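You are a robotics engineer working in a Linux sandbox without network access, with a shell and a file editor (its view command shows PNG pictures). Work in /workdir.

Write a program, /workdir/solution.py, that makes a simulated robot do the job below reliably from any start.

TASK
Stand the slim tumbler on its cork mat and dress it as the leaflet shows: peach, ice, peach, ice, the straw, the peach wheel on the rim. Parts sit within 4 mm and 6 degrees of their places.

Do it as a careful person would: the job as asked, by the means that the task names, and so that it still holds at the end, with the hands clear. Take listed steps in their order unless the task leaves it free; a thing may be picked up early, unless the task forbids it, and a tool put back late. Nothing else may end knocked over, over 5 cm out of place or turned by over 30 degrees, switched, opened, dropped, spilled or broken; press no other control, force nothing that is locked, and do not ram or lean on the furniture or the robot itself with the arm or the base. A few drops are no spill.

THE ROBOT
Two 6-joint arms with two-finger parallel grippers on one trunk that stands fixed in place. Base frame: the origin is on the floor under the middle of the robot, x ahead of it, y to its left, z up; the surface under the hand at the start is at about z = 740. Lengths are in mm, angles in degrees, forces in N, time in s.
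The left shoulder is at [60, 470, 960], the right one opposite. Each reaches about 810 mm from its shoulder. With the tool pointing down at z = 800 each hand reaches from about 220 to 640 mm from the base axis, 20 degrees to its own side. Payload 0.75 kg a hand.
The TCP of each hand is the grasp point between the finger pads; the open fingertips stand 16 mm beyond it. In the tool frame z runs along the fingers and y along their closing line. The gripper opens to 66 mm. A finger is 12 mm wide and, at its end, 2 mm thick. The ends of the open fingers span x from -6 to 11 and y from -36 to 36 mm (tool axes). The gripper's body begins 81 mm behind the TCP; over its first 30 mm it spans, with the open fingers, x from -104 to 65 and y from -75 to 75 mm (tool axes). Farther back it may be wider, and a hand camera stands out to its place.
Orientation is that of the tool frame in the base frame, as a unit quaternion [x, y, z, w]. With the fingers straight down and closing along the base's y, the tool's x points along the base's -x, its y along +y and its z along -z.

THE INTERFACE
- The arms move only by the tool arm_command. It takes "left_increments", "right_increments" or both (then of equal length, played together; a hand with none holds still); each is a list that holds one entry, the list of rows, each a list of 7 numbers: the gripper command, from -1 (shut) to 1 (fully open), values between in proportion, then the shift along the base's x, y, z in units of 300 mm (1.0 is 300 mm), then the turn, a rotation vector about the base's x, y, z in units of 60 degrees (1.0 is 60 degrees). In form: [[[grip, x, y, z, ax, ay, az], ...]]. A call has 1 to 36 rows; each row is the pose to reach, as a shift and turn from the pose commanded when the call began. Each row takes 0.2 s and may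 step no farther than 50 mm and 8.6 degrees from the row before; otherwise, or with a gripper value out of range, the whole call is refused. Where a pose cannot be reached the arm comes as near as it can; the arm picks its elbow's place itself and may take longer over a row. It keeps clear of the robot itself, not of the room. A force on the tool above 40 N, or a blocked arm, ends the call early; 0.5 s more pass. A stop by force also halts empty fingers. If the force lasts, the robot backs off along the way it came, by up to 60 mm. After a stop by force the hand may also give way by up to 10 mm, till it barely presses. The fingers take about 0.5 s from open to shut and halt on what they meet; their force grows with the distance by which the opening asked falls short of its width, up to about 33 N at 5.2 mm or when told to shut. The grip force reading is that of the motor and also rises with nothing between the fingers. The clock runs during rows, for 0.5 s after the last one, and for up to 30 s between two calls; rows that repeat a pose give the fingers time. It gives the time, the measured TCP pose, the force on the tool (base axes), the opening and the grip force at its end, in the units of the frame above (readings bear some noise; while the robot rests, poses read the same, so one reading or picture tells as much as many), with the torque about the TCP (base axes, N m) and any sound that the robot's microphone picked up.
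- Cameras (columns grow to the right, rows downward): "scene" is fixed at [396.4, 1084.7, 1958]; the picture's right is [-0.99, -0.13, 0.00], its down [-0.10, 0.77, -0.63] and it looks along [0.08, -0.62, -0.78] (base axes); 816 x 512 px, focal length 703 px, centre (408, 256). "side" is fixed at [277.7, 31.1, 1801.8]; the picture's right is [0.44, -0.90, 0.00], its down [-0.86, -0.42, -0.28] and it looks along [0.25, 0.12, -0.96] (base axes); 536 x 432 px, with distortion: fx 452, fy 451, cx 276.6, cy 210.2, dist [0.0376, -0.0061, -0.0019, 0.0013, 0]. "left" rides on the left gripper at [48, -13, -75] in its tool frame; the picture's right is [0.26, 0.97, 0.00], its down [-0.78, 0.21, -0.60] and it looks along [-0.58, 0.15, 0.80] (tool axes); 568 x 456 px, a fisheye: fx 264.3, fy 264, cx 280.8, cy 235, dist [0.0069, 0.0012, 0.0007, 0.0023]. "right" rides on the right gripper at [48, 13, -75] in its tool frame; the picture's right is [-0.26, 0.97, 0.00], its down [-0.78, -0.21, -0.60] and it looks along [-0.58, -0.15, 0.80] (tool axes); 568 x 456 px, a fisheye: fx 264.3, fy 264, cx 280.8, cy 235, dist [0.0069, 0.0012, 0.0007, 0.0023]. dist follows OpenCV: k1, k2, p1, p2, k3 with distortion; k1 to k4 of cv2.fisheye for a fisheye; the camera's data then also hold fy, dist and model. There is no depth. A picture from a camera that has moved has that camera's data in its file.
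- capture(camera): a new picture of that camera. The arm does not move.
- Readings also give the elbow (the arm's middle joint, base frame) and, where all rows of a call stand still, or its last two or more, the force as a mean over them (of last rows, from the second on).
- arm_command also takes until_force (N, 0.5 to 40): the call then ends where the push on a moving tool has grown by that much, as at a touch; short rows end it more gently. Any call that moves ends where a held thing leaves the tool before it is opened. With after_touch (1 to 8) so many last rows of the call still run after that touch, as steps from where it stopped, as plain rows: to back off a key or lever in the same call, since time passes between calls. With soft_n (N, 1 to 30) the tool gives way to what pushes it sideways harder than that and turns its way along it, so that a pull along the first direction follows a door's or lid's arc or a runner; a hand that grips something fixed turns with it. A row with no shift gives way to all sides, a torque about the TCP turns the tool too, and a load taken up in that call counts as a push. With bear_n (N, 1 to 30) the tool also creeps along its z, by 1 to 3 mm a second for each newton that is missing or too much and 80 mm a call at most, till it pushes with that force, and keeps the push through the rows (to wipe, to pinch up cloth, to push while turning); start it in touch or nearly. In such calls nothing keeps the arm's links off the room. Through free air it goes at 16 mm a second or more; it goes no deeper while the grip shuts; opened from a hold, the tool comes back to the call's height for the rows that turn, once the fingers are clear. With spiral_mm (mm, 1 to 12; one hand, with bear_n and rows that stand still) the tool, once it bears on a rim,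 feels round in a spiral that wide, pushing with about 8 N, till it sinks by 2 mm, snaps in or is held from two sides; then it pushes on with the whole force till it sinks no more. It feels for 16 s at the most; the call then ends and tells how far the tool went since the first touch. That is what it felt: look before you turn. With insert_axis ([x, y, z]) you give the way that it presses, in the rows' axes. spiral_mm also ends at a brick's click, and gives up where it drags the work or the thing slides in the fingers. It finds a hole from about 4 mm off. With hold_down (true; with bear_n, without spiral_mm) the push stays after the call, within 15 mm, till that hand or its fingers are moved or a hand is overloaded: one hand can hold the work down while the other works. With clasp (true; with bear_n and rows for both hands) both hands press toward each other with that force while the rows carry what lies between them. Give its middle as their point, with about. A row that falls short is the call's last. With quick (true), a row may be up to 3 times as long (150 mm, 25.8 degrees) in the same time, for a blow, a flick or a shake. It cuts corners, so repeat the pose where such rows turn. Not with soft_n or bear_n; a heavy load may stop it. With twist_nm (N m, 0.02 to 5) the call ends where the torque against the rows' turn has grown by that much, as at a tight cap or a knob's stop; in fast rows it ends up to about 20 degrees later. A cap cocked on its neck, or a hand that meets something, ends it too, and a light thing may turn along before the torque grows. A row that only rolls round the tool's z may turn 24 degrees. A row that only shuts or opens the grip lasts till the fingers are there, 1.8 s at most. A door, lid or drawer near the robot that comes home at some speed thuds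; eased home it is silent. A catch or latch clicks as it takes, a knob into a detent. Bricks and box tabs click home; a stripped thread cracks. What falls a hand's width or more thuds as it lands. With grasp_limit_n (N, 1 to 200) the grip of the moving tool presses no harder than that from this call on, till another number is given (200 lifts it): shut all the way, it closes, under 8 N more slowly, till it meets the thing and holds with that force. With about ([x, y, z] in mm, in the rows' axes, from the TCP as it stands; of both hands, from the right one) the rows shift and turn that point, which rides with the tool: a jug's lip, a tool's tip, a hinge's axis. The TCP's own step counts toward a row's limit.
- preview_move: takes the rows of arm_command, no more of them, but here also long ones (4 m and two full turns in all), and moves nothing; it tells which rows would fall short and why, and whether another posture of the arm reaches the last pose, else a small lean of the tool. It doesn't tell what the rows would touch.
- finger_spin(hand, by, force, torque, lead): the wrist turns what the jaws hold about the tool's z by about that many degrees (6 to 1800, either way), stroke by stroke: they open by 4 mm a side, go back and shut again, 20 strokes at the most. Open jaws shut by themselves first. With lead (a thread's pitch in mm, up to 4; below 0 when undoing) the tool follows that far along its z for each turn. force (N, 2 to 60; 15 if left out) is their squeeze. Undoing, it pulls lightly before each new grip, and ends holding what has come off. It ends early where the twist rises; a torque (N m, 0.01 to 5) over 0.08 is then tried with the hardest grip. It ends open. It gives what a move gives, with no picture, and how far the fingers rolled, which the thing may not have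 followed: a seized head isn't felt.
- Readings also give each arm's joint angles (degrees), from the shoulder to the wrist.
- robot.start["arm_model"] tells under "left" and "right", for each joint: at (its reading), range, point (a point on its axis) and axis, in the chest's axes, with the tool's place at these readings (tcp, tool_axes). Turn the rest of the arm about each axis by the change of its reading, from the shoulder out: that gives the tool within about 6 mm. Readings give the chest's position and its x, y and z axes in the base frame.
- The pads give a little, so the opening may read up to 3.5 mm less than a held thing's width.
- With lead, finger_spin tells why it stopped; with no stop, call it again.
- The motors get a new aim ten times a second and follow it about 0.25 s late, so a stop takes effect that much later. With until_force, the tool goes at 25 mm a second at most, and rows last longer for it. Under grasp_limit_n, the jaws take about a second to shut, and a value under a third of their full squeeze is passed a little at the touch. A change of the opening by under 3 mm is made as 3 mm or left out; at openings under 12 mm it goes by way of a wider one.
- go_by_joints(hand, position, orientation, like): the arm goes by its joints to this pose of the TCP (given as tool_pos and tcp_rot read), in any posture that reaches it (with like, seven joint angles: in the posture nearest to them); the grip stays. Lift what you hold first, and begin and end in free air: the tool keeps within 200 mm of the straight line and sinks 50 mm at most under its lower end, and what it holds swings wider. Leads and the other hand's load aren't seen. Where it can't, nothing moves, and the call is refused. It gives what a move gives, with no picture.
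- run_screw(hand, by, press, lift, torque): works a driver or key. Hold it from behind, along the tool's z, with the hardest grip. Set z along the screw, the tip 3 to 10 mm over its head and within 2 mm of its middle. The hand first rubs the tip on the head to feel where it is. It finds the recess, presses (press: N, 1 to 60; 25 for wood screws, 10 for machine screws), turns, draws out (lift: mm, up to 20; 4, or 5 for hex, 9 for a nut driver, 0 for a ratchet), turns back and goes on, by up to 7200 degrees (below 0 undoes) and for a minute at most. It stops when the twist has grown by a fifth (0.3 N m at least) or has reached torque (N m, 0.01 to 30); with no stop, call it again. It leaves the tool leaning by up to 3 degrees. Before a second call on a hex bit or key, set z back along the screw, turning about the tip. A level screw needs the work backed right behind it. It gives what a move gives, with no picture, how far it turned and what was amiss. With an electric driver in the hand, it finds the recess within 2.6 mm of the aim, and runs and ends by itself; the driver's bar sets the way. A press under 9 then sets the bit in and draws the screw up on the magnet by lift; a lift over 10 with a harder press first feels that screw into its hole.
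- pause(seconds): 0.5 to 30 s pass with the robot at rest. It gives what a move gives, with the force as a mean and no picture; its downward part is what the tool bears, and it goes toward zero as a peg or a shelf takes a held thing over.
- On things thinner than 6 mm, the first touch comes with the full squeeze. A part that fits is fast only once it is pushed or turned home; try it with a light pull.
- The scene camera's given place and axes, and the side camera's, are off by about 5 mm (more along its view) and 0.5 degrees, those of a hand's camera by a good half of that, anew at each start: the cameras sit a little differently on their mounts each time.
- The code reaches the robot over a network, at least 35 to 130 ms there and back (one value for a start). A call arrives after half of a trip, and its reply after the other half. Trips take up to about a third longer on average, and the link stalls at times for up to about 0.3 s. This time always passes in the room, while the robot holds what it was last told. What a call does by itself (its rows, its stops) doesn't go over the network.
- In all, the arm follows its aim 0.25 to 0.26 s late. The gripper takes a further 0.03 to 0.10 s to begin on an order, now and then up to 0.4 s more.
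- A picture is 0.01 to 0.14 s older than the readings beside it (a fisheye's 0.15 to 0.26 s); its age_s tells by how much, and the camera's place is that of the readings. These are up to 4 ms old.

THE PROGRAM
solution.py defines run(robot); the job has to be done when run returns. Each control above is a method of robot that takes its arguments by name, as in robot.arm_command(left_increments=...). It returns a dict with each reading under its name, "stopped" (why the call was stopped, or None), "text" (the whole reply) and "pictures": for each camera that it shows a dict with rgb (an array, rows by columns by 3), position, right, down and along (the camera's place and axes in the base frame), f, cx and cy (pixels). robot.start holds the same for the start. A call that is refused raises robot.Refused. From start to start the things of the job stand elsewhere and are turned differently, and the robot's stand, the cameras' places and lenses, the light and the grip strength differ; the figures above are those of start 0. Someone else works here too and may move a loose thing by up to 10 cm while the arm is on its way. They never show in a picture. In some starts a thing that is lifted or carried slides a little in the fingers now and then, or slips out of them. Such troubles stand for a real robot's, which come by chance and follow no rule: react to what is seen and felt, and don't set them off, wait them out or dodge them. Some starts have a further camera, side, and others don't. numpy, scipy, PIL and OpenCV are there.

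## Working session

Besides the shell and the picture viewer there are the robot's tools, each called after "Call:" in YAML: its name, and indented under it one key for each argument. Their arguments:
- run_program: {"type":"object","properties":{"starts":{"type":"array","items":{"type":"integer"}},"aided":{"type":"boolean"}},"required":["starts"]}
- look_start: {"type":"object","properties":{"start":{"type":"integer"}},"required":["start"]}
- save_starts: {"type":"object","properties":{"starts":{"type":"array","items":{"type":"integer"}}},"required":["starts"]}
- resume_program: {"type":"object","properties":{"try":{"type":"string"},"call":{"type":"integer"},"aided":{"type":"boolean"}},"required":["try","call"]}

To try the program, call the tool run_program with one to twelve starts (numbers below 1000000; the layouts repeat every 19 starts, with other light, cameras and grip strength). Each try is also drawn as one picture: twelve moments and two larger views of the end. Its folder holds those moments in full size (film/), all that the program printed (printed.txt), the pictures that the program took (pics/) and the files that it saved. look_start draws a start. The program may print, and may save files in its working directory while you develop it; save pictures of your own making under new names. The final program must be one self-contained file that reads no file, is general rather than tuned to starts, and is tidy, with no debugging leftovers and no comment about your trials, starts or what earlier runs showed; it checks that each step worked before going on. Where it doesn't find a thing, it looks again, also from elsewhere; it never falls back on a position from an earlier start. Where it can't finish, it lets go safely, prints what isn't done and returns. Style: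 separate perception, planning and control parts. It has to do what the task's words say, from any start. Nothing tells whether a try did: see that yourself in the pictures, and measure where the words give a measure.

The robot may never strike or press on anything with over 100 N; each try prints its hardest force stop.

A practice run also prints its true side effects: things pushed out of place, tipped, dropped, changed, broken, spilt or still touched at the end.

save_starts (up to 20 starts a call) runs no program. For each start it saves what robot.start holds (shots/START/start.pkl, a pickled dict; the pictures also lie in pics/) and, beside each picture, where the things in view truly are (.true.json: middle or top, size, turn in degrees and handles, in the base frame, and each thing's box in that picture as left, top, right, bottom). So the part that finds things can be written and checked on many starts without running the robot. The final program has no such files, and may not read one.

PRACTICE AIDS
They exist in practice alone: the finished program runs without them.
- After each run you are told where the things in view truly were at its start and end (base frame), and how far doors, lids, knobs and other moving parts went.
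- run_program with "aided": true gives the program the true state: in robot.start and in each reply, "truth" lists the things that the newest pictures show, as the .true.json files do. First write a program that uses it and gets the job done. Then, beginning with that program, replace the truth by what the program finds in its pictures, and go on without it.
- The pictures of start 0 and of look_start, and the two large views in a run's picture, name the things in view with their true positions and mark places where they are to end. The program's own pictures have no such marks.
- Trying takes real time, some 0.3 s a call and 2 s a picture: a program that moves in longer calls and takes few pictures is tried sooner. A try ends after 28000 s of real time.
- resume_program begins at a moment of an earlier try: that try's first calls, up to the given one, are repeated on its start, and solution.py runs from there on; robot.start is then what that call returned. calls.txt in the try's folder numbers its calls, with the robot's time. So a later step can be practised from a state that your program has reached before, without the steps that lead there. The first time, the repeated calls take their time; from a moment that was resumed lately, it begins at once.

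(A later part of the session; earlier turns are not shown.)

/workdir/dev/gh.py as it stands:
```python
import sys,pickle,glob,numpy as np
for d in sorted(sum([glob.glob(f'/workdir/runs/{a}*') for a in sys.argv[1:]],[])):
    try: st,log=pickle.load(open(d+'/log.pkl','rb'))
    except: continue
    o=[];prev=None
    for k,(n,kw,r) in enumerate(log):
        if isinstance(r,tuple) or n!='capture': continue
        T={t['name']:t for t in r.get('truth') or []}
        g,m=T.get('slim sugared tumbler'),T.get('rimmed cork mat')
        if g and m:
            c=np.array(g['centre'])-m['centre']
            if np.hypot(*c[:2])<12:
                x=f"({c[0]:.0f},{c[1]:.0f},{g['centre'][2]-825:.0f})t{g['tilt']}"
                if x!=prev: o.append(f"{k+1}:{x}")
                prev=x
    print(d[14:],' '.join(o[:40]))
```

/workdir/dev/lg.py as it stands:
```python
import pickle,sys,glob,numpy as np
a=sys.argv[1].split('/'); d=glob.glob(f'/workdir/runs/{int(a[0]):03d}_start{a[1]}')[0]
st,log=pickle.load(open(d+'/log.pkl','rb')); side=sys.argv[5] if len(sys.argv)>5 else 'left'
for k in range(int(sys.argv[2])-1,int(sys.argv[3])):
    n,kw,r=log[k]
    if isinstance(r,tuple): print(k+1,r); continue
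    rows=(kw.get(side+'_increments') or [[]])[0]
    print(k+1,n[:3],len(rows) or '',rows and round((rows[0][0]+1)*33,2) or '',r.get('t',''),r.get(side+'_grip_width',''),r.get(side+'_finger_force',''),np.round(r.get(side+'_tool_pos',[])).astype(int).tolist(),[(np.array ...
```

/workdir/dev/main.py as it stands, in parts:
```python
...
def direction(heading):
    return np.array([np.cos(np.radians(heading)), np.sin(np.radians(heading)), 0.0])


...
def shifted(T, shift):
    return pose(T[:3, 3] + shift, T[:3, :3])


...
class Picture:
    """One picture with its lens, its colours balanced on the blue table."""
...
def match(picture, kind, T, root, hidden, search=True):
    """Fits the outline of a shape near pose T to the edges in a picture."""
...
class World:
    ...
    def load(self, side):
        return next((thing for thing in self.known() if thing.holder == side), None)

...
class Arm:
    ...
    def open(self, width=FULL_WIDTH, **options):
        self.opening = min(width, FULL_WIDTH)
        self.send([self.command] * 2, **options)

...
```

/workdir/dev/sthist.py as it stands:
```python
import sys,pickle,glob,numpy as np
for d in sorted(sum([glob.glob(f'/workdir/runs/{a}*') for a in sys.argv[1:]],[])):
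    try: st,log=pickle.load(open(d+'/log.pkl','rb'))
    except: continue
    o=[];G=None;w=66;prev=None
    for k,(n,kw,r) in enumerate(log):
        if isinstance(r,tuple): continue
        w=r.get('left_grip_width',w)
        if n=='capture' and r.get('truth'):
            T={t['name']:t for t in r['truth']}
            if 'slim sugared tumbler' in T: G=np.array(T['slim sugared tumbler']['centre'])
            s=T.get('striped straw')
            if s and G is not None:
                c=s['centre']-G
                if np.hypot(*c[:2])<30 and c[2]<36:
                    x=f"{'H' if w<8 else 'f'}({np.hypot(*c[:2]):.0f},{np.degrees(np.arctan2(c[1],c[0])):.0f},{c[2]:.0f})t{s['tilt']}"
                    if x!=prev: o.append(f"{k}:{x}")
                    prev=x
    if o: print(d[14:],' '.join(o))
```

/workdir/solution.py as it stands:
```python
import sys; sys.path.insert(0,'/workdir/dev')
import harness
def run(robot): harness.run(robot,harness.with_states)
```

```bash
cd /workdir && python dev/gh.py 061_start28 | head -30; grep -n "" runs/061_start28/dbg.txt | sed -n 1,45p | cut -c1-150
```

```text
061_start28 17:(-4,-1,22)t1 22:(-2,1,15)t1 28:(-2,1,9)t1 38:(-1,1,0)t0 80:(-1,2,0)t0 129:(0,0,3)t9 168:(-3,2,17)t8 170:(1,0,27)t1 179:(0,0,16)t0 187:(0,-1,9)t0 196:(0,0,0)t0 287:(1,0,0)t0
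1:[13] took glass off [-0.2  0.6  0.5] width 57.1
2:[40] glass offset [ 0.   1.4 -0.9]
3:[60] took peach 1 off [0.4 0.3 0.4] width 26.9
4:[80] in glass peach 1 0.62 (array([  -4.3,   -0.1, -131.1]), -11)
5:[104] took ice 1 off [-0.5 -0.9 -0.3] width 30.3
6:[129] Trying again, as the glass is not where it was.
7:[152] Trying again, as the glass is not where it was.
8:[166] took glass off [-0.7 -0.   0. ] width 57.1
9:[198] glass offset [ 0.5  0.6 -0.6]
10:[200] in glass ice 1 0.62 (array([   4.7,    1.6, -100.7]), -37)
11:[218] took peach 2 off [ 0.4  0.2 -0. ] width 26.9
12:[245] in glass peach 2 0.74 (array([ -4.6,   1.7, -70.3]), -25)
13:[262] took ice 2 off [-1.5 -0.1 -1. ] width 30.3
14:[287] in glass ice 2 0.53 (array([  3.8,  -0.5, -40.1]), -29)
15:[290] gone stand 0.93
16:[294]   end right 1 -2.25 -2.0 5.4
17:[294]   end right 1 1.75 1.6 5.5
18:[295] prime 16.0
19:[297] prime 16.3
20:[299] prime 15.6
21:[301]   end right 1 2.5 2.1 4.4
22:[303]   end right 1 2.5 1.9 3.7
23:[306]   end right 1 2.5 1.6 3.0
24:[309] pinch 5.85 5.4 1.8
25:[309] took straw off [ 0.3  0.6 -0.1] width 5.4
26:[310] load straw 0.29
27:[312] load straw 0.29
28:[314] load straw 0.29
29:[316] load straw 0.3
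30:[318] load straw 0.32
31:[320]   end left 1 -3.75 -2.9 7.2
32:[321] prime 16.0
33:[323] prime 16.0
34:[325] prime 16.3
35:[327] prime 15.6
36:[329]   end left 1 -1.75 -1.4 4.0
37:[333]   end left 1 -0.25 -0.2 3.0
38:[337]   end left 1 0.75 0.7 2.5
39:[339] pinch 5.85 5.4 1.6
40:[339] took straw off [-0.7 -0.3 -1.1] width 5.4
41:[340] load straw 0.32
42:[343] gap 252.0 [4.3 7.2 5.1 5.6]
43:[344] load straw 0.32
44:[346] load straw 0.31
45:[349] load straw 0.31
```

```bash
cd /workdir && python dev/lg.py 61/28 100 160 tumbler | cut -c1-200; cat dev/show.py | head -60
```

```text
100 arm 2 48.0 128.0 46.9 0.1 [645, 492, 770] [([555, 235, 825], 0)]  
101 arm 2 48.0 128.9 46.9 0.0 [643, 492, 770] [([555, 235, 825], 0)]  
102 arm 2 48.0 129.9 46.9 0.2 [643, 492, 768] [([555, 235, 825], 0)]  
103 arm 3  132.2 30.3 9.2 [643, 491, 767] [([555, 235, 825], 0)]  
104 arm 2  133.2 30.3 9.8 [643, 491, 767] [([555, 235, 825], 0)]  
105 arm 4  135.1 30.3 9.7 [643, 491, 808] [([555, 235, 825], 0)]  
106 cap      [] [([555, 235, 825], 0)]  
107 arm 20  139.9 30.3 9.7 [557, 238, 968] [([555, 235, 825], 0)]  
108 cap      [] [([555, 235, 825], 0)]  
109 arm 6  142.0 30.3 9.9 [552, 239, 940] [([555, 235, 825], 0)]  
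110 arm 2  142.9 30.3 9.9 [551, 238, 935] [([555, 235, 825], 0)]  
111 arm 2  143.9 30.3 9.4 [553, 238, 937] [([555, 235, 825], 0)]  
112 cap      [] [([555, 235, 825], 0)]  
113 arm 3  145.5 30.3 9.8 [552, 236, 940] [([555, 235, 825], 0)]  
114 arm 2  146.4 30.3 9.8 [553, 238, 940] [([555, 235, 825], 0)]  
115 cap      [] [([555, 235, 825], 0)]  
116 arm 4  148.0 30.3 9.8 [553, 237, 924] [([555, 235, 825], 0)]  
117 arm 2  149.0 30.3 9.7 [553, 237, 923] [([555, 235, 825], 0)]  
118 arm 2  150.1 30.3 9.8 [551, 239, 920] [([555, 235, 825], 0)]  
119 arm 2  151.1 30.3 10.1 [551, 239, 920] [([555, 235, 825], 0)]  
120 arm 2  152.0 30.3 10.0 [551, 239, 921] [([555, 235, 825], 0)]  
121 arm 2  153.0 30.3 10.2 [552, 239, 922] [([555, 235, 825], 0)]  
122 cap      [] [([555, 235, 825], 0)]  
123 arm 3  154.3 30.3 9.7 [552, 237, 920] [([555, 235, 825], 0)]  
124 arm 2  155.3 30.3 9.8 [554, 237, 920] [([555, 235, 825], 0)]  
125 arm 2  156.2 30.3 9.8 [551, 238, 916] [([555, 235, 825], 0)]  
126 arm 2 42.0 157.2 38.8 0.1 [551, 238, 916] [([555, 235, 825], 0)]  
127 arm 5 42.0 158.7 42.2 0.1 [551, 238, 948] [([555, 234, 828], 9)]  
128 arm 20 66.0 163.4 66.0 0.3 [586, 277, 946] [([555, 234, 828], 9)]  
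129 cap      [] [([555, 234, 828], 9)]  
130 arm 23 66.0 168.8 66.0 0.0 [478, 276, 1042] [([555, 234, 828], 9)]  
131 cap      [] [([555, 234, 828], 9)]  
132 arm 4 66.0 170.5 66.0 0.1 [476, 274, 1038] [([555, 234, 828], 9)]  
133 cap      [] [([555, 234, 828], 9)]  
134 arm 10 66.0 173.3 66.0 0.2 [571, 228, 980] [([555, 234, 828], 9)]  
135 cap      [] [([555, 234, 828], 9)]  
136 arm 5 66.0 175.1 66.0 0.1 [570, 232, 946] [([555, 234, 828], 9)]  
137 cap      [] [([555, 234, 828], 9)]  
138 arm 4 66.0 176.7 66.0 0.1 [570, 232, 923] [([555, 234, 828], 9)]  
139 arm 2 66.0 177.6 66.0 0.0 [568, 232, 922] [([555, 234, 828], 9)]  
140 arm 2 66.0 178.6 66.0 0.1 [568, 232, 922] [([555, 234, 828], 9)]  
141 arm 2 66.0 179.5 66.0 0.0 [568, 234, 923] [([555, 234, 828], 9)]  
142 arm 2 66.0 180.5 66.0 0.0 [570, 232, 924] [([555, 234, 828], 9)]  
143 arm 2 66.0 181.4 66.0 0.1 [567, 232, 924] [([555, 234, 828], 9)]  
144 arm 2 66.0 182.4 66.0 0.1 [568, 230, 924] [([555, 234, 828], 9)]  
145 arm 2 66.0 183.5 66.0 0.0 [570, 232, 924] [([555, 234, 828], 9)]  
146 cap      [] [([555, 234, 828], 9)]  
147 arm 5 66.0 185.3 66.0 0.1 [570, 232, 888] [([555, 234, 828], 9)]  
148 arm 2 66.0 186.2 66.0 0.0 [566, 232, 882] [([555, 234, 828], 9)]  
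149 arm 2 66.0 187.2 66.0 0.1 [570, 231, 885] [([555, 234, 828], 9)]  
150 arm 2 66.0 188.2 66.0 0.1 [568, 233, 885] [([555, 234, 828], 9)]  
151 arm 2 66.0 189.1 66.0 0.0 [569, 232, 886] [([555, 234, 828], 9)]  
152 cap      [] [([555, 234, 828], 9)]  
153 arm 12 66.0 192.5 66.0 0.1 [492, 268, 1045] [([555, 234, 828], 9)]  
154 cap      [] [([555, 234, 828], 9)]  
155 arm 4 66.0 194.2 66.0 0.0 [478, 273, 1039] [([555, 234, 828], 9)]  
156 cap      [] [([555, 234, 828], 9)]  
157 arm 10 66.0 197.1 66.0 0.0 [569, 229, 982] [([555, 234, 828], 9)]  
158 cap      [] [([555, 234, 828], 9)]  
159 arm 5 66.0 198.8 66.0 0.1 [568, 232, 945] [([555, 234, 828], 9)]  
160 cap      [] [([555, 234, 828], 9)]  
"""show.py RUN 'list of call numbers or None' [cols] [scale] [cur]"""
from replay import *
a=sys.argv; m,S,log=play(a[1],'cur' in a)
from util import *
want=eval(a[2]) if len(a)>2 else None
ims=[];lab=[]
for s in S:
    W=s['after']
    if want is None:
        o=[]
        for n,v in s['seen'].items():
            t=W.things[n]
            if v is None: continue
            tt=trues(s['truth'],n); e=''
            if tt:
                d=[W.where(t)[:3,3]-true_pose(x,t.kind)[:3,3] for x in tt]; e=str(min(d,key=length).round(1).tolist()).replace(' ','')
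            o.append(f"{n[:2]+n[-1]}{'' if v else ' MISS'} {t.fit.support:.2f}{e}")
        print(s['k'],s['pic'].camera[:2],' '.join(o))
    elif s['k'] in want or want=='all':
        k=float(a[4]) if len(a)>4 else 1
        ims.append(overlay(W,s['pic'],{W.things[n]:v for n,v in s['seen'].items()},k)); lab.append(s['k'])
if ims: cv2.imwrite('/workdir/tmp/a.png',montage(ims,int(a[3]) if len(a)>3 else 3,1,lab))
```

```bash
cd /workdir/dev && cat t32.py | head -50; cat replay.py; grep -n "" ../runs/061_start20/dbg.txt | grep -v "prime\|load straw\|  end\|  straw" | tail -50 | cut -c1-140
```

```text
from replay import *
import pickle
out=[]
for run in sys.argv[2:]:
    m,S,log=play(run)
    for s in S:
        W=s['after']; g=W.things['glass']; p=s['pic']
        if g.pose is None or p.camera!='left' or s['seen'].get('glass') is None and g.fit.visible<0.35: continue
        cam=W.cameras['left']; p.pose=W.where(cam); T=W.where(g)
        H=W.sensitivity(g,T[:3,3])-W.sensitivity(cam,T[:3,3]); v,ax=np.linalg.eigh(H@W.cov@H.T+np.diag([1,1,1,.01,.01,.01]))
        out.append(dict(run=run,k=s['k'],data=p.data,gain=W.gains['left'],pose=p.pose,T=T,root=ax*np.sqrt(np.maximum(v,1e-8)),hidden=np.packbits(W.hidden(p,g,T)),seen=s['seen'].get('glass')))
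pickle.dump(out,open(sys.argv[1],'wb')); print(len(out))
"""replay.py RUN [cur] : replays a run; import and use play(run) for snapshots"""
import sys; sys.path.insert(0,'/workdir/dev')
import importlib.util, pickle, copy, glob, numpy as np, traceback
class End(BaseException): pass
class Robot:
    class Refused(Exception): pass
    def __init__(s,start,log): s.start,s.log,s.k=start,log,0; s.truth=start.get('truth')
    def __getattr__(s,name):
        def call(**kw):
            if s.k>=len(s.log): raise End
            n,k0,rep=s.log[s.k]
            while name=='capture' and n!='capture':
                if not isinstance(rep,tuple): s.world.read(rep); s.last=rep
                s.k+=1
                if s.k>=len(s.log): raise End
                n,k0,rep=s.log[s.k]
            if name!='capture' and n=='capture': return dict(s.last,stopped=None)
            if k0.get('camera')!=kw.get('camera'): print('DIVERGED at',s.k,n,name); raise End
            if name!='capture': s.last=rep
            s.k+=1
            if isinstance(rep,tuple): raise s.Refused(rep[1])
            if name=='capture': s.truth=rep.get('truth')
            return rep
        return call
def folder(run):
    a=str(run).split('/'); return glob.glob(f'/workdir/runs/{int(a[0]):03d}_'+(f'start{a[1]}' if len(a)>1 else '*'))[0]
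def load(run,cur=False):
    d=folder(run)
    if cur: import main as m
    else:
        sp=importlib.util.spec_from_file_location('main',d+'/main_used.py'); m=importlib.util.module_from_spec(sp); sys.modules['main']=m; sp.loader.exec_module(m)
    return m,pickle.load(open(d+'/log.pkl','rb'))
def play(run,cur=False,quiet=True,hook=None):
    """returns list of dict(k,pic,before,after,seen,truth) for each observe"""
    m,(st,log)=load(run,cur); r=Robot(st,log); S=[]
    m.print=(lambda *a,**k:None) if quiet else (lambda *a,**k:print(f'[{r.k}]',*a,**k))
    orig=m.World.observe
    def cp(w): return copy.deepcopy(w,{id(t.kind):t.kind for t in w.things.values()})
    def obs(w,pic,things,*a,**kw):
        b=cp(w); seen=orig(w,pic,things,*a,**kw); p=copy.copy(pic)
        S.append(dict(k=r.k,pic=p,before=b,after=cp(w),seen={t.name:v for t,v in seen.items()},truth=r.truth))
        return seen
    m.World.observe=obs; init=m.World.__init__
    def ini(w,*a): init(w,*a); r.world=w
    m.World.__init__=ini
    if hook: hook(m,r)
    try:
        import os,harness
        ns={}; src=open(folder(run)+'/solution.py').read(); ls=harness.load_state
        def ls2(*a): j=ls(*a); r.world=j.world; r.last=st; return j
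        if 'def entry(' in src:
            exec(src,ns); harness.load_state=ls2; ns['print']=m.print
            try: ns['entry'](r)
            finally: harness.load_state=ls
        elif os.path.exists(folder(run)+'/resume.txt'):
            path,first,last=eval(open(folder(run)+'/resume.txt').read()); job=harness.load_state(m,r,path); r.world=job.world; r.last=st
            steps=job.steps; job.steps=lambda:steps()[first:last]; job.run()
        else: m.run(r)
    except End: pass
    except Exception as e: print('EXC',repr(e)); quiet or traceback.print_exc()
    m.World.observe=orig; m.World.__init__=init; del m.print
    return m,S,log
20:[262] took straw off [ 0.5 -0.2 -0.6] width 5.7
47:[322] pinch 5.85 5.7 1.4
48:[323] took straw off [-0.7  0.9  0.2] width 5.7
50:[327] gap 260.0 [ 5.1  4.9 10.9  8.2]
83:[380] stand 260 27 -50
84:[381] Trying again, as the left arm was stopped: stopped in row 1 (left hand): the held thing left the tool; the commanded pose is now th
86:[382] gap 260.0 [ 5.1  4.9 10.9  8.2]
119:[432] stand 260 27 -50
122:[444] straw in glass 0.16 8.1 [-15.2 -14.  -52. ]
123:[446] lean 8.1 0.25
131:[468] pinch 5.85 5.7 1.1
132:[470] took straw off [-0.2 -0.6 -0.8] width 5.7
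134:[471] stand -112 29 -60
137:[481] straw in glass 0.16 0.8 [ -5.7 -20.9 -51. ]
138:[483] lean 0.7 0.76
139:[486] straw in glass 0.14 1.7 [ -5.3 -21.  -51. ]
140:[488] lean 1.4 0.63
159:[541] pinch 9.85 9.6 1.3
160:[543] took wheel off [-0.3  0.1 -0.3] width 9.6
161:[552]   wheel 27 [ 8.  -0.  23.3] 0.55 0.88
162:[553] Trying again, as the glass is not where it was.
163:[556] gone straw 0.21
164:[559] straw in glass 0.23 0.8 [ -5.7 -20.9 -51. ]
166:[561] lean 0.3 0.52
168:[562] Trying again, as the wheel has slipped out of the fingers.
169:[566] gone board 0.49
170:[571] gone board 0.44
172:[582] gone board 0.3
174:[590] Trying again, as the wheel is not to be found.
175:[597] gone board 0.43
176:[604] gone board 0.45
178:[608] gone glass 0.46
180:[618] Trying again, as the wheel is not to be found.
181:[620] gone straw 0.22
182:[623] straw in glass 0.15 3.4 [ -5.3 -16.9 -51.2]
184:[625] lean 0.5 0.59
185:[632] gone board 0.48
186:[637] gone board 0.45
188:[648] gone board 0.4
190:[656] Trying again, as the wheel is not to be found.
191:[663] gone board 0.4
193:[674] gone glass 0.44
194:[676] gone board 0.1
195:[678] Trying again, as the glass has gone.
196:[680] gone straw 0.29
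197:[683] straw in glass 0.16 1.2 [ -5.9 -20.9 -51. ]
199:[685] lean 0.4 0.65
200:[685] Trying again, as no pose is in reach and clear.
201:[685] Trying again, as no pose is in reach and clear.
202:[685] Not done: the wheel, the last look
```

```bash
cd /workdir/dev && cat t33.py; ls ../tmp/*.pkl; time python t32.py ../tmp/g1.pkl 61/20 61/28
```

```text
import pickle,numpy as np,sys,collections
import main as m
from dataclasses import replace
np.set_printoptions(precision=2,suppress=True,linewidth=200)
D=pickle.load(open(sys.argv[1],'rb'))
V={'pink':(lambda r,g,b:np.maximum(r-2*g+b,0),22)}
for k,lv in ((0.75,24),(0.6,26),(0.45,28),(0.3,30)):
    V[k]=(lambda r,g,b,k=k:np.maximum(r-g+18-k*(g-b+20),0),lv)
R=collections.defaultdict(list)
for d in D:
    p=m.Picture('left',d['data']); p.rgb=p.rgb*d['gain']; p.pose=d['pose']; hid=np.unpackbits(d['hidden']).reshape(p.blind.shape)
    for n,(f,lv) in V.items():
        p.channels['pink']=f(*np.moveaxis(p.rgb,-1,0))
        fit=m.match(p,replace(m.GLASS,level=lv),d['T'],d['root'],hid)
        sh=d['root']@fit.values
        R[d['run'],n].append((fit.support,fit.contrast,*(sh[:3]@p.pose[:3,:3])))
for (run,n),v in R.items():
    v=np.array(v); print(run,n,len(v),'support q',np.quantile(v[:,0],[0,.1,.5]),'low',(v[:,0]<0.5).sum(),'contrast',np.quantile(v[:,1],[0,.1,.5]),'shift',v[:,2:].mean(0),v[:,2:].std(0))
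../tmp/fr.pkl
../tmp/fr_12.pkl
../tmp/fr_7_1.pkl
../tmp/g1.pkl
../tmp/ice.pkl
../tmp/s1.pkl
../tmp/s2.pkl
208
real	1m41.763s
user	1m37.431s
sys	0m5.491s
```

```bash
cd /workdir/dev && cat > t40.py <<'E'
import pickle,numpy as np,sys,collections
import main as m
np.set_printoptions(precision=2,suppress=True,linewidth=200)
D=pickle.load(open(sys.argv[1],'rb'))
R=collections.defaultdict(list); rng=np.random.default_rng(0)
for d in D:
    p=m.Picture('left',d['data']); p.rgb=p.rgb*d['gain']; p.pose=d['pose']; hid=np.unpackbits(d['hidden']).reshape(p.blind.shape)
    for off in (0,8,15,30,60,100):
        T=m.shifted(d['T'],off*m.direction(rng.uniform(0,360)))
        fit=m.match(p,m.GLASS,T,d['root'],hid)
        if fit.visible<0.35: continue
        R[d['run'],off].append((fit.support,fit.contrast,fit.values@fit.values,fit.visible))
        if off==0 and fit.support<0.6: print(d['run'],d['k'],np.array(R[d['run'],off][-1]))
for (run,n),v in R.items():
    v=np.array(v); ok=v[:,2]<36
    print(run,n,len(v),'chi ok',ok.sum(),'support of those',np.quantile(v[ok,0],[0,.1,.5,.9,1]),'contrast',np.quantile(v[ok,1],[0,.1,.5,.9,1]))
E
python t40.py ../tmp/g1.pkl
```

```text
61/20 377 [0.57 0.34 0.35 0.93]
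61/20 428 [0.56 0.37 0.32 0.93]
61/20 430 [0.57 0.35 0.56 0.95]
61/20 434 [0.52 0.28 2.51 1.  ]
61/20 439 [0.48 0.24 1.14 1.  ]
61/20 448 [0.46 0.19 2.59 0.96]
61/20 455 [0.6  0.31 0.38 0.95]
61/20 457 [0.47 0.26 1.19 0.94]
61/20 473 [0.59 0.26 2.48 1.  ]
61/20 476 [0.57 0.36 3.46 1.  ]
61/20 553 [0.47 0.25 0.43 0.56]
61/20 568 [0.56 0.32 0.09 0.95]
61/20 578 [0.58 0.38 1.33 0.83]
61/20 588 [0.33 0.21 1.23 0.8 ]
61/20 599 [0.57 0.31 0.02 0.91]
61/20 608 [0.48 0.24 0.39 0.84]
61/20 639 [0.59 0.37 0.06 0.93]
61/20 644 [0.57 0.32 1.15 0.8 ]
61/20 654 [0.33 0.21 1.63 0.87]
61/20 660 [0.56 0.35 0.06 0.93]
61/20 665 [0.5  0.32 0.03 0.91]
61/20 674 [0.44 0.27 0.42 0.8 ]
61/20 0 118 chi ok 118 support of those [0.33 0.56 0.79 0.93 1.  ] contrast [0.19 0.29 0.46 0.56 0.64]
61/20 8 118 chi ok 57 support of those [0.08 0.15 0.33 0.69 0.81] contrast [-0.07  0.04  0.13  0.37  0.5 ]
61/20 15 118 chi ok 109 support of those [0.   0.03 0.09 0.2  0.56] contrast [-0.1  -0.03  0.01  0.07  0.29]
61/20 30 111 chi ok 111 support of those [0.   0.01 0.04 0.13 0.22] contrast [-0.05 -0.    0.01  0.05  0.15]
61/20 60 97 chi ok 97 support of those [0.   0.   0.09 0.18 0.39] contrast [-0.09 -0.03  0.01  0.08  0.2 ]
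61/20 100 75 chi ok 75 support of those [0.   0.   0.   0.02 0.2 ] contrast [-0.03 -0.   -0.    0.01  0.06]
61/28 0 90 chi ok 88 support of those [0.65 0.87 0.99 1.   1.  ] contrast [0.39 0.56 0.77 0.82 0.91]
61/28 8 90 chi ok 15 support of those [0.02 0.29 0.83 1.   1.  ] contrast [-0.    0.06  0.41  0.59  0.64]
61/28 15 90 chi ok 74 support of those [0.02 0.05 0.09 0.21 0.43] contrast [-0.07 -0.    0.03  0.11  0.27]
61/28 30 87 chi ok 87 support of those [0.   0.02 0.04 0.11 0.18] contrast [-0.02 -0.    0.01  0.04  0.09]
61/28 60 80 chi ok 80 support of those [0.   0.   0.07 0.14 0.35] contrast [-0.11 -0.03  0.01  0.04  0.11]
61/28 100 59 chi ok 59 support of those [0.   0.   0.   0.09 0.23] contrast [-0.03 -0.01  0.    0.03  0.08]
```

```bash
cd /workdir && for d in runs/0[3-6]*; do f=$d/dbg.txt; [ -f $f ] && grep -H "slipped\|slid?\|left the tool\|not where" $f | cut -c1-150 | sed 's/runs\///; s/\/dbg.txt//; s/Trying again, as//'; done | head -90
```

```text
053_start6:[436]  the wheel is not where it was.
053_start6:[522]  the wheel is not where it was.
053_start9:[408]  the straw is not where it was.
053_start9:[412]  the straw is not where it was.
053_start9:[416]  the straw is not where it was.
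053_start9:[498]  the straw is not where it was.
053_start9:[502]  the straw is not where it was.
057_start9:[60]  the straw is not where it was.
058_start13:[247]  the straw is not where it was.
058_start13:[258]  the straw is not where it was.
058_start13:[265]  the straw is not where it was.
058_start13:[455]  the wheel is not where it was.
058_start16:[96]  the ice 1 is not where it was.
058_start16:[100]  the ice 1 is not where it was.
058_start16:[104]  the ice 1 is not where it was.
058_start16:[108]  the ice 1 is not where it was.
058_start16:[112]  the ice 1 is not where it was.
058_start18:[29] slid? glass False
058_start18:[31] slid? glass False
058_start18:[38] slid? glass False
058_start18:[44] slid? glass False
058_start18:[271]  the straw is not where it was.
058_start18:[276]  the straw is not where it was.
058_start18:[281]  the straw is not where it was.
058_start18:[286]  the straw is not where it was.
058_start18:[291]  the straw is not where it was.
059_start18:[26] slid? glass False
059_start18:[28] slid? glass False
059_start18:[31] slid? glass False
059_start18:[33] slid? glass False
059_start19:[463] slid? wheel True
059_start20:[39]  the glass is not where it was.
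059_start20:[271]  the glass is not where it was.
059_start20:[436]  the glass is not where it was.
059_start20:[509]  the straw has slipped out of the fingers.
059_start22:[301]  the straw is not where it was.
060_start24:[394] slid? wheel True
060_start24:[399] slid? wheel True
060_start26:[269]  the ice 2 is not where it was.
060_start28:[280]  the straw is not where it was.
061_start20:[381]  the left arm was stopped: stopped in row 1 (left hand): the held thing left the tool; the commanded po
061_start20:[553]  the glass is not where it was.
061_start20:[562]  the wheel has slipped out of the fingers.
061_start28:[129]  the glass is not where it was.
061_start28:[152]  the glass is not where it was.
061_start32:[332]  the left arm was stopped: stopped in row 2 (left hand): the held thing left the tool; the commanded po
```

```bash
cd /workdir && for d in runs/0[0-5]*; do for f in $d/dbg.txt $d/printed.txt; do [ -f $f ] && grep -H "slipped\|left the tool" $f | cut -c1-170 | sed 's/runs\///; s/Trying again, as//'; done; done | head -50; ls runs | sed 's/.*start//' | sort -n | uniq -c | awk '{printf "%s:%s ",$2,$1}'
```

```text
017_start0/printed.txt:  STOP stopped in row 3 (left hand): the held thing left the tool; the commanded pose is now the measured one
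017_start2/printed.txt:  STOP stopped in row 3 (left hand): the held thing left the tool; the commanded pose is now the measured one
017_start3/printed.txt:  STOP stopped in row 3 (left hand): the held thing left the tool; the commanded pose is now the measured one
018_start0/printed.txt:  STOP stopped in row 3 (left hand): the held thing left the tool; the commanded pose is now the measured one
021_start4/dbg.txt:[341]  the left arm was stopped: stopped in row 4 (left hand): the held thing left the tool; the commanded pose is now the measure
021_start4/printed.txt:  STOP stopped in row 4 (left hand): the held thing left the tool; the commanded pose is now the measured one
021_start4/printed.txt:[341]  the left arm was stopped: stopped in row 4 (left hand): the held thing left the tool; the commanded pose is now the mea
022_start2/dbg.txt:[183]  the left arm was stopped: stopped in row 3 (left hand): the held thing left the tool; the commanded pose is now the measure
022_start2/dbg.txt:[204]  the left arm was stopped: stopped in row 4 (left hand): the held thing left the tool; the commanded pose is now the measure
022_start2/dbg.txt:[223]  the left arm was stopped: stopped in row 4 (left hand): the held thing left the tool; the commanded pose is now the measure
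022_start2/dbg.txt:[241]  the left arm was stopped: stopped in row 3 (left hand): the held thing left the tool; the commanded pose is now the measure
022_start2/dbg.txt:[263]  the left arm was stopped: stopped in row 3 (left hand): the held thing left the tool; the commanded pose is now the measure
022_start2/printed.txt:  STOP stopped in row 3 (left hand): the held thing left the tool; the commanded pose is now the measured one
022_start2/printed.txt:[183]  the left arm was stopped: stopped in row 3 (left hand): the held thing left the tool; the commanded pose is now the mea
022_start2/printed.txt:  STOP stopped in row 4 (left hand): the held thing left the tool; the commanded pose is now the measured one
022_start2/printed.txt:[204]  the left arm was stopped: stopped in row 4 (left hand): the held thing left the tool; the commanded pose is now the mea
022_start2/printed.txt:  STOP stopped in row 4 (left hand): the held thing left the tool; the commanded pose is now the measured one
022_start2/printed.txt:[223]  the left arm was stopped: stopped in row 4 (left hand): the held thing left the tool; the commanded pose is now the mea
022_start2/printed.txt:  STOP stopped in row 3 (left hand): the held thing left the tool; the commanded pose is now the measured one
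022_start2/printed.txt:[241]  the left arm was stopped: stopped in row 3 (left hand): the held thing left the tool; the commanded pose is now the mea
022_start2/printed.txt:  STOP stopped in row 3 (left hand): the held thing left the tool; the commanded pose is now the measured one
022_start2/printed.txt:[263]  the left arm was stopped: stopped in row 3 (left hand): the held thing left the tool; the commanded pose is now the mea
022_start4/dbg.txt:[200]  the left arm was stopped: stopped in row 4 (left hand): the held thing left the tool; the commanded pose is now the measure
022_start4/dbg.txt:[219]  the left arm was stopped: stopped in row 4 (left hand): the held thing left the tool; the commanded pose is now the measure
022_start4/dbg.txt:[246]  the left arm was stopped: stopped in row 4 (left hand): the held thing left the tool; the commanded pose is now the measure
022_start4/dbg.txt:[264]  the left arm was stopped: stopped in row 3 (left hand): the held thing left the tool; the commanded pose is now the measure
022_start4/dbg.txt:[288]  the left arm was stopped: stopped in row 3 (left hand): the held thing left the tool; the commanded pose is now the measure
022_start4/printed.txt:  STOP stopped in row 4 (left hand): the held thing left the tool; the commanded pose is now the measured one
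022_start4/printed.txt:[200]  the left arm was stopped: stopped in row 4 (left hand): the held thing left the tool; the commanded pose is now the mea
022_start4/printed.txt:  STOP stopped in row 4 (left hand): the held thing left the tool; the commanded pose is now the measured one
022_start4/printed.txt:[219]  the left arm was stopped: stopped in row 4 (left hand): the held thing left the tool; the commanded pose is now the mea
022_start4/printed.txt:  STOP stopped in row 4 (left hand): the held thing left the tool; the commanded pose is now the measured one
022_start4/printed.txt:[246]  the left arm was stopped: stopped in row 4 (left hand): the held thing left the tool; the commanded pose is now the mea
022_start4/printed.txt:  STOP stopped in row 3 (left hand): the held thing left the tool; the commanded pose is now the measured one
022_start4/printed.txt:[264]  the left arm was stopped: stopped in row 3 (left hand): the held thing left the tool; the commanded pose is now the mea
022_start4/printed.txt:  STOP stopped in row 3 (left hand): the held thing left the tool; the commanded pose is now the measured one
022_start4/printed.txt:[288]  the left arm was stopped: stopped in row 3 (left hand): the held thing left the tool; the commanded pose is now the mea
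023_start2/printed.txt:  STOP stopped in row 4 (left hand): the held thing left the tool; the commanded pose is now the measured one
023_start2/printed.txt:  STOP stopped in row 4 (left hand): the held thing left the tool; the commanded pose is now the measured one
023_start2/printed.txt:  STOP stopped in row 3 (left hand): the held thing left the tool; the commanded pose is now the measured one
026_start2/printed.txt:  STOP stopped in row 3 (right hand): the held thing left the tool; the commanded pose is now the measured one
028_start0/dbg.txt:[258]  the straw has slipped out of the fingers.
028_start0/dbg.txt:[301]  the straw has slipped out of the fingers.
028_start0/printed.txt:  STOP stopped in row 3 (right hand): the held thing left the tool; the commanded pose is now the measured one
028_start0/printed.txt:[258]  the straw has slipped out of the fingers.
028_start0/printed.txt:[301]  the straw has slipped out of the fingers.
028_start4/dbg.txt:[23]  the left arm was stopped: stopped in row 5 (left hand): the held thing left the tool; the commanded pose is now the measured
028_start4/dbg.txt:[280]  the straw has slipped out of the fingers.
028_start4/dbg.txt:[427]  the wheel has slipped out of the fingers.
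028_start4/dbg.txt:[448]  the wheel has slipped out of the fingers.
0:23 1:8 2:11 3:7 4:26 5:3 6:3 7:3 8:1 9:4 10:1 11:1 12:2 13:2 14:1 15:1 16:2 17:1 18:2 19:1 20:2 21:1 22:1 23:1 24:2 25:1 26:1 27:2 28:2 29:1 30:1 31:1 32:1 33:1 
```

```bash
cd /workdir && for d in runs/*start4 runs/*start23 runs/*start1 runs/*start20; do echo "$d: $(grep -h 'Trying\|slid?' $d/dbg.txt 2>/dev/null | head -2 | cut -c1-110 | tr '\n' '|')"; done | grep -v ': $' | tail -24; python dev/lg.py 28/4 12 40 tumbler | cut -c1-150
```

```text
runs/021_start4: [36] Trying again, as the glass is not in the middle of its mat.|[78] Trying again, as the glass is not in the middle of its mat.|
runs/022_start4: [19] slid? glass True|[21] slid? glass True|
runs/028_start4: [23] Trying again, as the left arm was stopped: stopped in row 5 (left hand): the held thing left the tool; th|[280] Trying again, as the straw has slipped out of the fingers.|
runs/059_start23: [418] Trying again, as no pose is in reach and clear.|
runs/059_start20: [39] Trying again, as the glass is not where it was.|[271] Trying again, as the glass is not where it was.|
runs/061_start20: [381] Trying again, as the left arm was stopped: stopped in row 1 (left hand): the held thing left the tool; t|[553] Trying again, as the glass is not where it was.|
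12 arm 2 66.0 21.0 66.0 0.1 [682, 385, 924] [([684, 384, 820], 0)]  
13 cap      [] [([684, 384, 820], 0)]  
14 arm 5 66.0 22.7 66.0 0.0 [683, 385, 888] [([684, 384, 820], 0)]  
15 arm 2 66.0 23.6 66.0 0.1 [682, 384, 882] [([684, 384, 820], 0)]  
16 cap      [] [([684, 384, 820], 0)]  
17 arm 2 66.0 24.7 66.0 0.1 [682, 383, 882] [([684, 384, 820], 0)]  
18 arm 2 66.0 25.7 66.0 0.0 [682, 385, 883] [([684, 384, 820], 0)]  
19 arm 3  27.2 57.4 23.3 [682, 385, 883] [([685, 384, 820], 0)]  
20 arm 2  28.2 57.4 23.7 [682, 385, 883] [([685, 385, 820], 0)]  
21 arm 5  29.7 57.1 23.4 [679, 386, 898] [([681, 385, 835], 1)]  
22 cap      [] [([681, 385, 835], 1)]  
23 arm 16  32.5 0.0 22.8 [656, 350, 920] [([677, 387, 820], 0)] stopped in row 5 (left hand): the held thing left the tool;  
24 cap      [] [([677, 387, 820], 0)]  
25 arm 2 10.0 33.8 10.1 0.0 [656, 350, 920] [([677, 387, 820], 0)]  
26 arm 7 66.0 35.9 66.0 0.0 [676, 390, 976] [([677, 387, 820], 0)]  
27 cap      [] [([677, 387, 820], 0)]  
28 arm 5 66.0 37.7 66.0 0.0 [677, 384, 950] [([677, 387, 820], 0)]  
29 cap      [] [([677, 387, 820], 0)]  
30 arm 4 66.0 39.1 66.0 0.1 [674, 385, 924] [([677, 387, 820], 0)]  
31 arm 2 66.0 40.1 66.0 0.1 [674, 388, 921] [([677, 387, 820], 0)]  
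32 arm 2 66.0 41.0 66.0 0.0 [675, 389, 922] [([677, 387, 820], 0)]  
33 arm 2 66.0 42.0 66.0 0.0 [676, 387, 923] [([677, 387, 820], 0)]  
34 cap      [] [([677, 387, 820], 0)]  
35 arm 5 66.0 43.7 66.0 0.1 [675, 386, 889] [([677, 387, 820], 0)]  
36 arm 2 66.0 44.6 66.0 0.0 [674, 386, 880] [([677, 387, 820], 0)]  
37 arm 2 66.0 45.6 66.0 0.1 [675, 387, 882] [([677, 387, 820], 0)]  
38 cap      [] [([677, 387, 820], 0)]  
39 arm 2 66.0 46.6 66.0 0.0 [677, 387, 886] [([677, 387, 820], 0)]  
40 arm 2 66.0 47.6 66.0 0.0 [675, 389, 885] [([677, 387, 820], 0)]  
```

```bash
cd /workdir && python dev/sthist.py 061 | cut -c1-400; for s in 24 27 28 32 33; do echo $s $(grep "lean\|straw in glass" runs/061_start$s/dbg.txt | awk '{if($2=="lean") printf "%s%s/%s; ",$1,$3,$4; else printf "(%s) ",$6}'); done
```

```text
061_start20 376:H(22,-111,29)t1 379:H(22,-112,29)t1 429:H(23,-105,29)t1 431:H(22,-106,29)t1 438:H(21,-104,29)t1 443:f(21,-139,28)t8 470:H(19,-141,28)t8 472:H(21,-118,31)t1 475:H(22,-112,29)t1 480:f(22,-106,29)t0
061_start24 323:H(21,67,31)t2 325:H(21,67,29)t2 327:H(19,74,30)t1 335:H(21,51,32)t1 340:f(21,47,29)t0 383:f(22,47,29)t0 393:f(21,49,29)t0
061_start27 309:H(23,-165,29)t2 311:H(22,-164,29)t2 313:H(21,-172,29)t2 316:H(20,-171,29)t2 321:f(21,-175,29)t3 344:H(21,-175,29)t3 346:H(23,-167,30)t0 350:H(23,-170,29)t0 355:f(23,-170,29)t0 404:f(22,-170,29)t0 412:f(23,-170,29)t0
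061_start28 381:H(23,-119,29)t1 383:H(21,-118,29)t1 385:H(20,-117,31)t1 389:H(19,-108,29)t1 394:f(21,-139,28)t7 413:H(21,-137,29)t7 415:H(21,-107,34)t1 421:H(21,-115,29)t1 426:f(23,-113,29)t0 487:f(22,-111,29)t0 495:f(23,-113,29)t0
061_start32 329:H(21,-127,29)t1 378:H(22,-129,29)t1 381:H(21,-127,29)t1 383:H(22,-144,30)t2 387:H(21,-127,29)t2 392:f(21,-127,29)t2 441:H(21,-127,29)t2 443:H(21,-133,31)t3 453:H(20,-117,30)t1 461:f(20,-87,28)t6 486:H(21,-90,29)t6 488:H(22,-98,32)t2 493:H(22,-95,29)t1 498:f(19,-144,28)t10 523:H(19,-141,28)t10 525:H(22,-93,29)t1 530:H(22,-90,29)t1 535:f(18,-139,27)t11 559:H(18,-139,28)t11 561:H(19,-
061_start33 359:H(21,-98,33)t3 361:H(21,-98,29)t3 363:H(20,-101,34)t2 367:H(22,-87,30)t1 373:f(22,-93,29)t0 423:H(21,-90,30)t1 425:H(20,-90,29)t1 436:H(22,-85,30)t0 443:f(22,-90,29)t1 489:H(21,-87,29)t2 491:H(21,-93,31)t2 500:H(20,-84,30)t3 510:f(21,-76,29)t3 566:f(20,-63,29)t5 572:f(21,-61,29)t5
24 (0.3) [343]0.6/0.53; (0.3) [348]0.3/0.45; (0.3) [401]0.4/0.47;
27 (2.9) [324]2.5/0.63; (0.3) [358]0.2/0.68; (0.9) [363]0.5/0.52; (0.3) [420]0.2/0.68;
28 (7.6) [397]7.0/0.45; (0.8) [429]0.3/0.58; (0.8) [434]0.8/0.48; (0.8) [503]0.7/0.42;
32 (1.9) [395]2.1/0.73; (5.6) [464]5.5/0.75; (10.1) [501]10.4/0.51; (11.7) [538]11.7/0.58; (4.0) [575]3.8/0.77; (0.5) [613]0.8/0.88; (0.5) [618]0.8/0.82; (0.9) [699]1.4/0.62;
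33 (1.2) [376]0.7/0.5; (1.7) [381]1.7/0.32; (1.2) [446]1.3/0.49; (1.7) [451]1.8/0.47; (0.5) [513]1.4/0.58; (0.5) [518]0.4/0.49; (3.6) [587]4.1/0.64;
```

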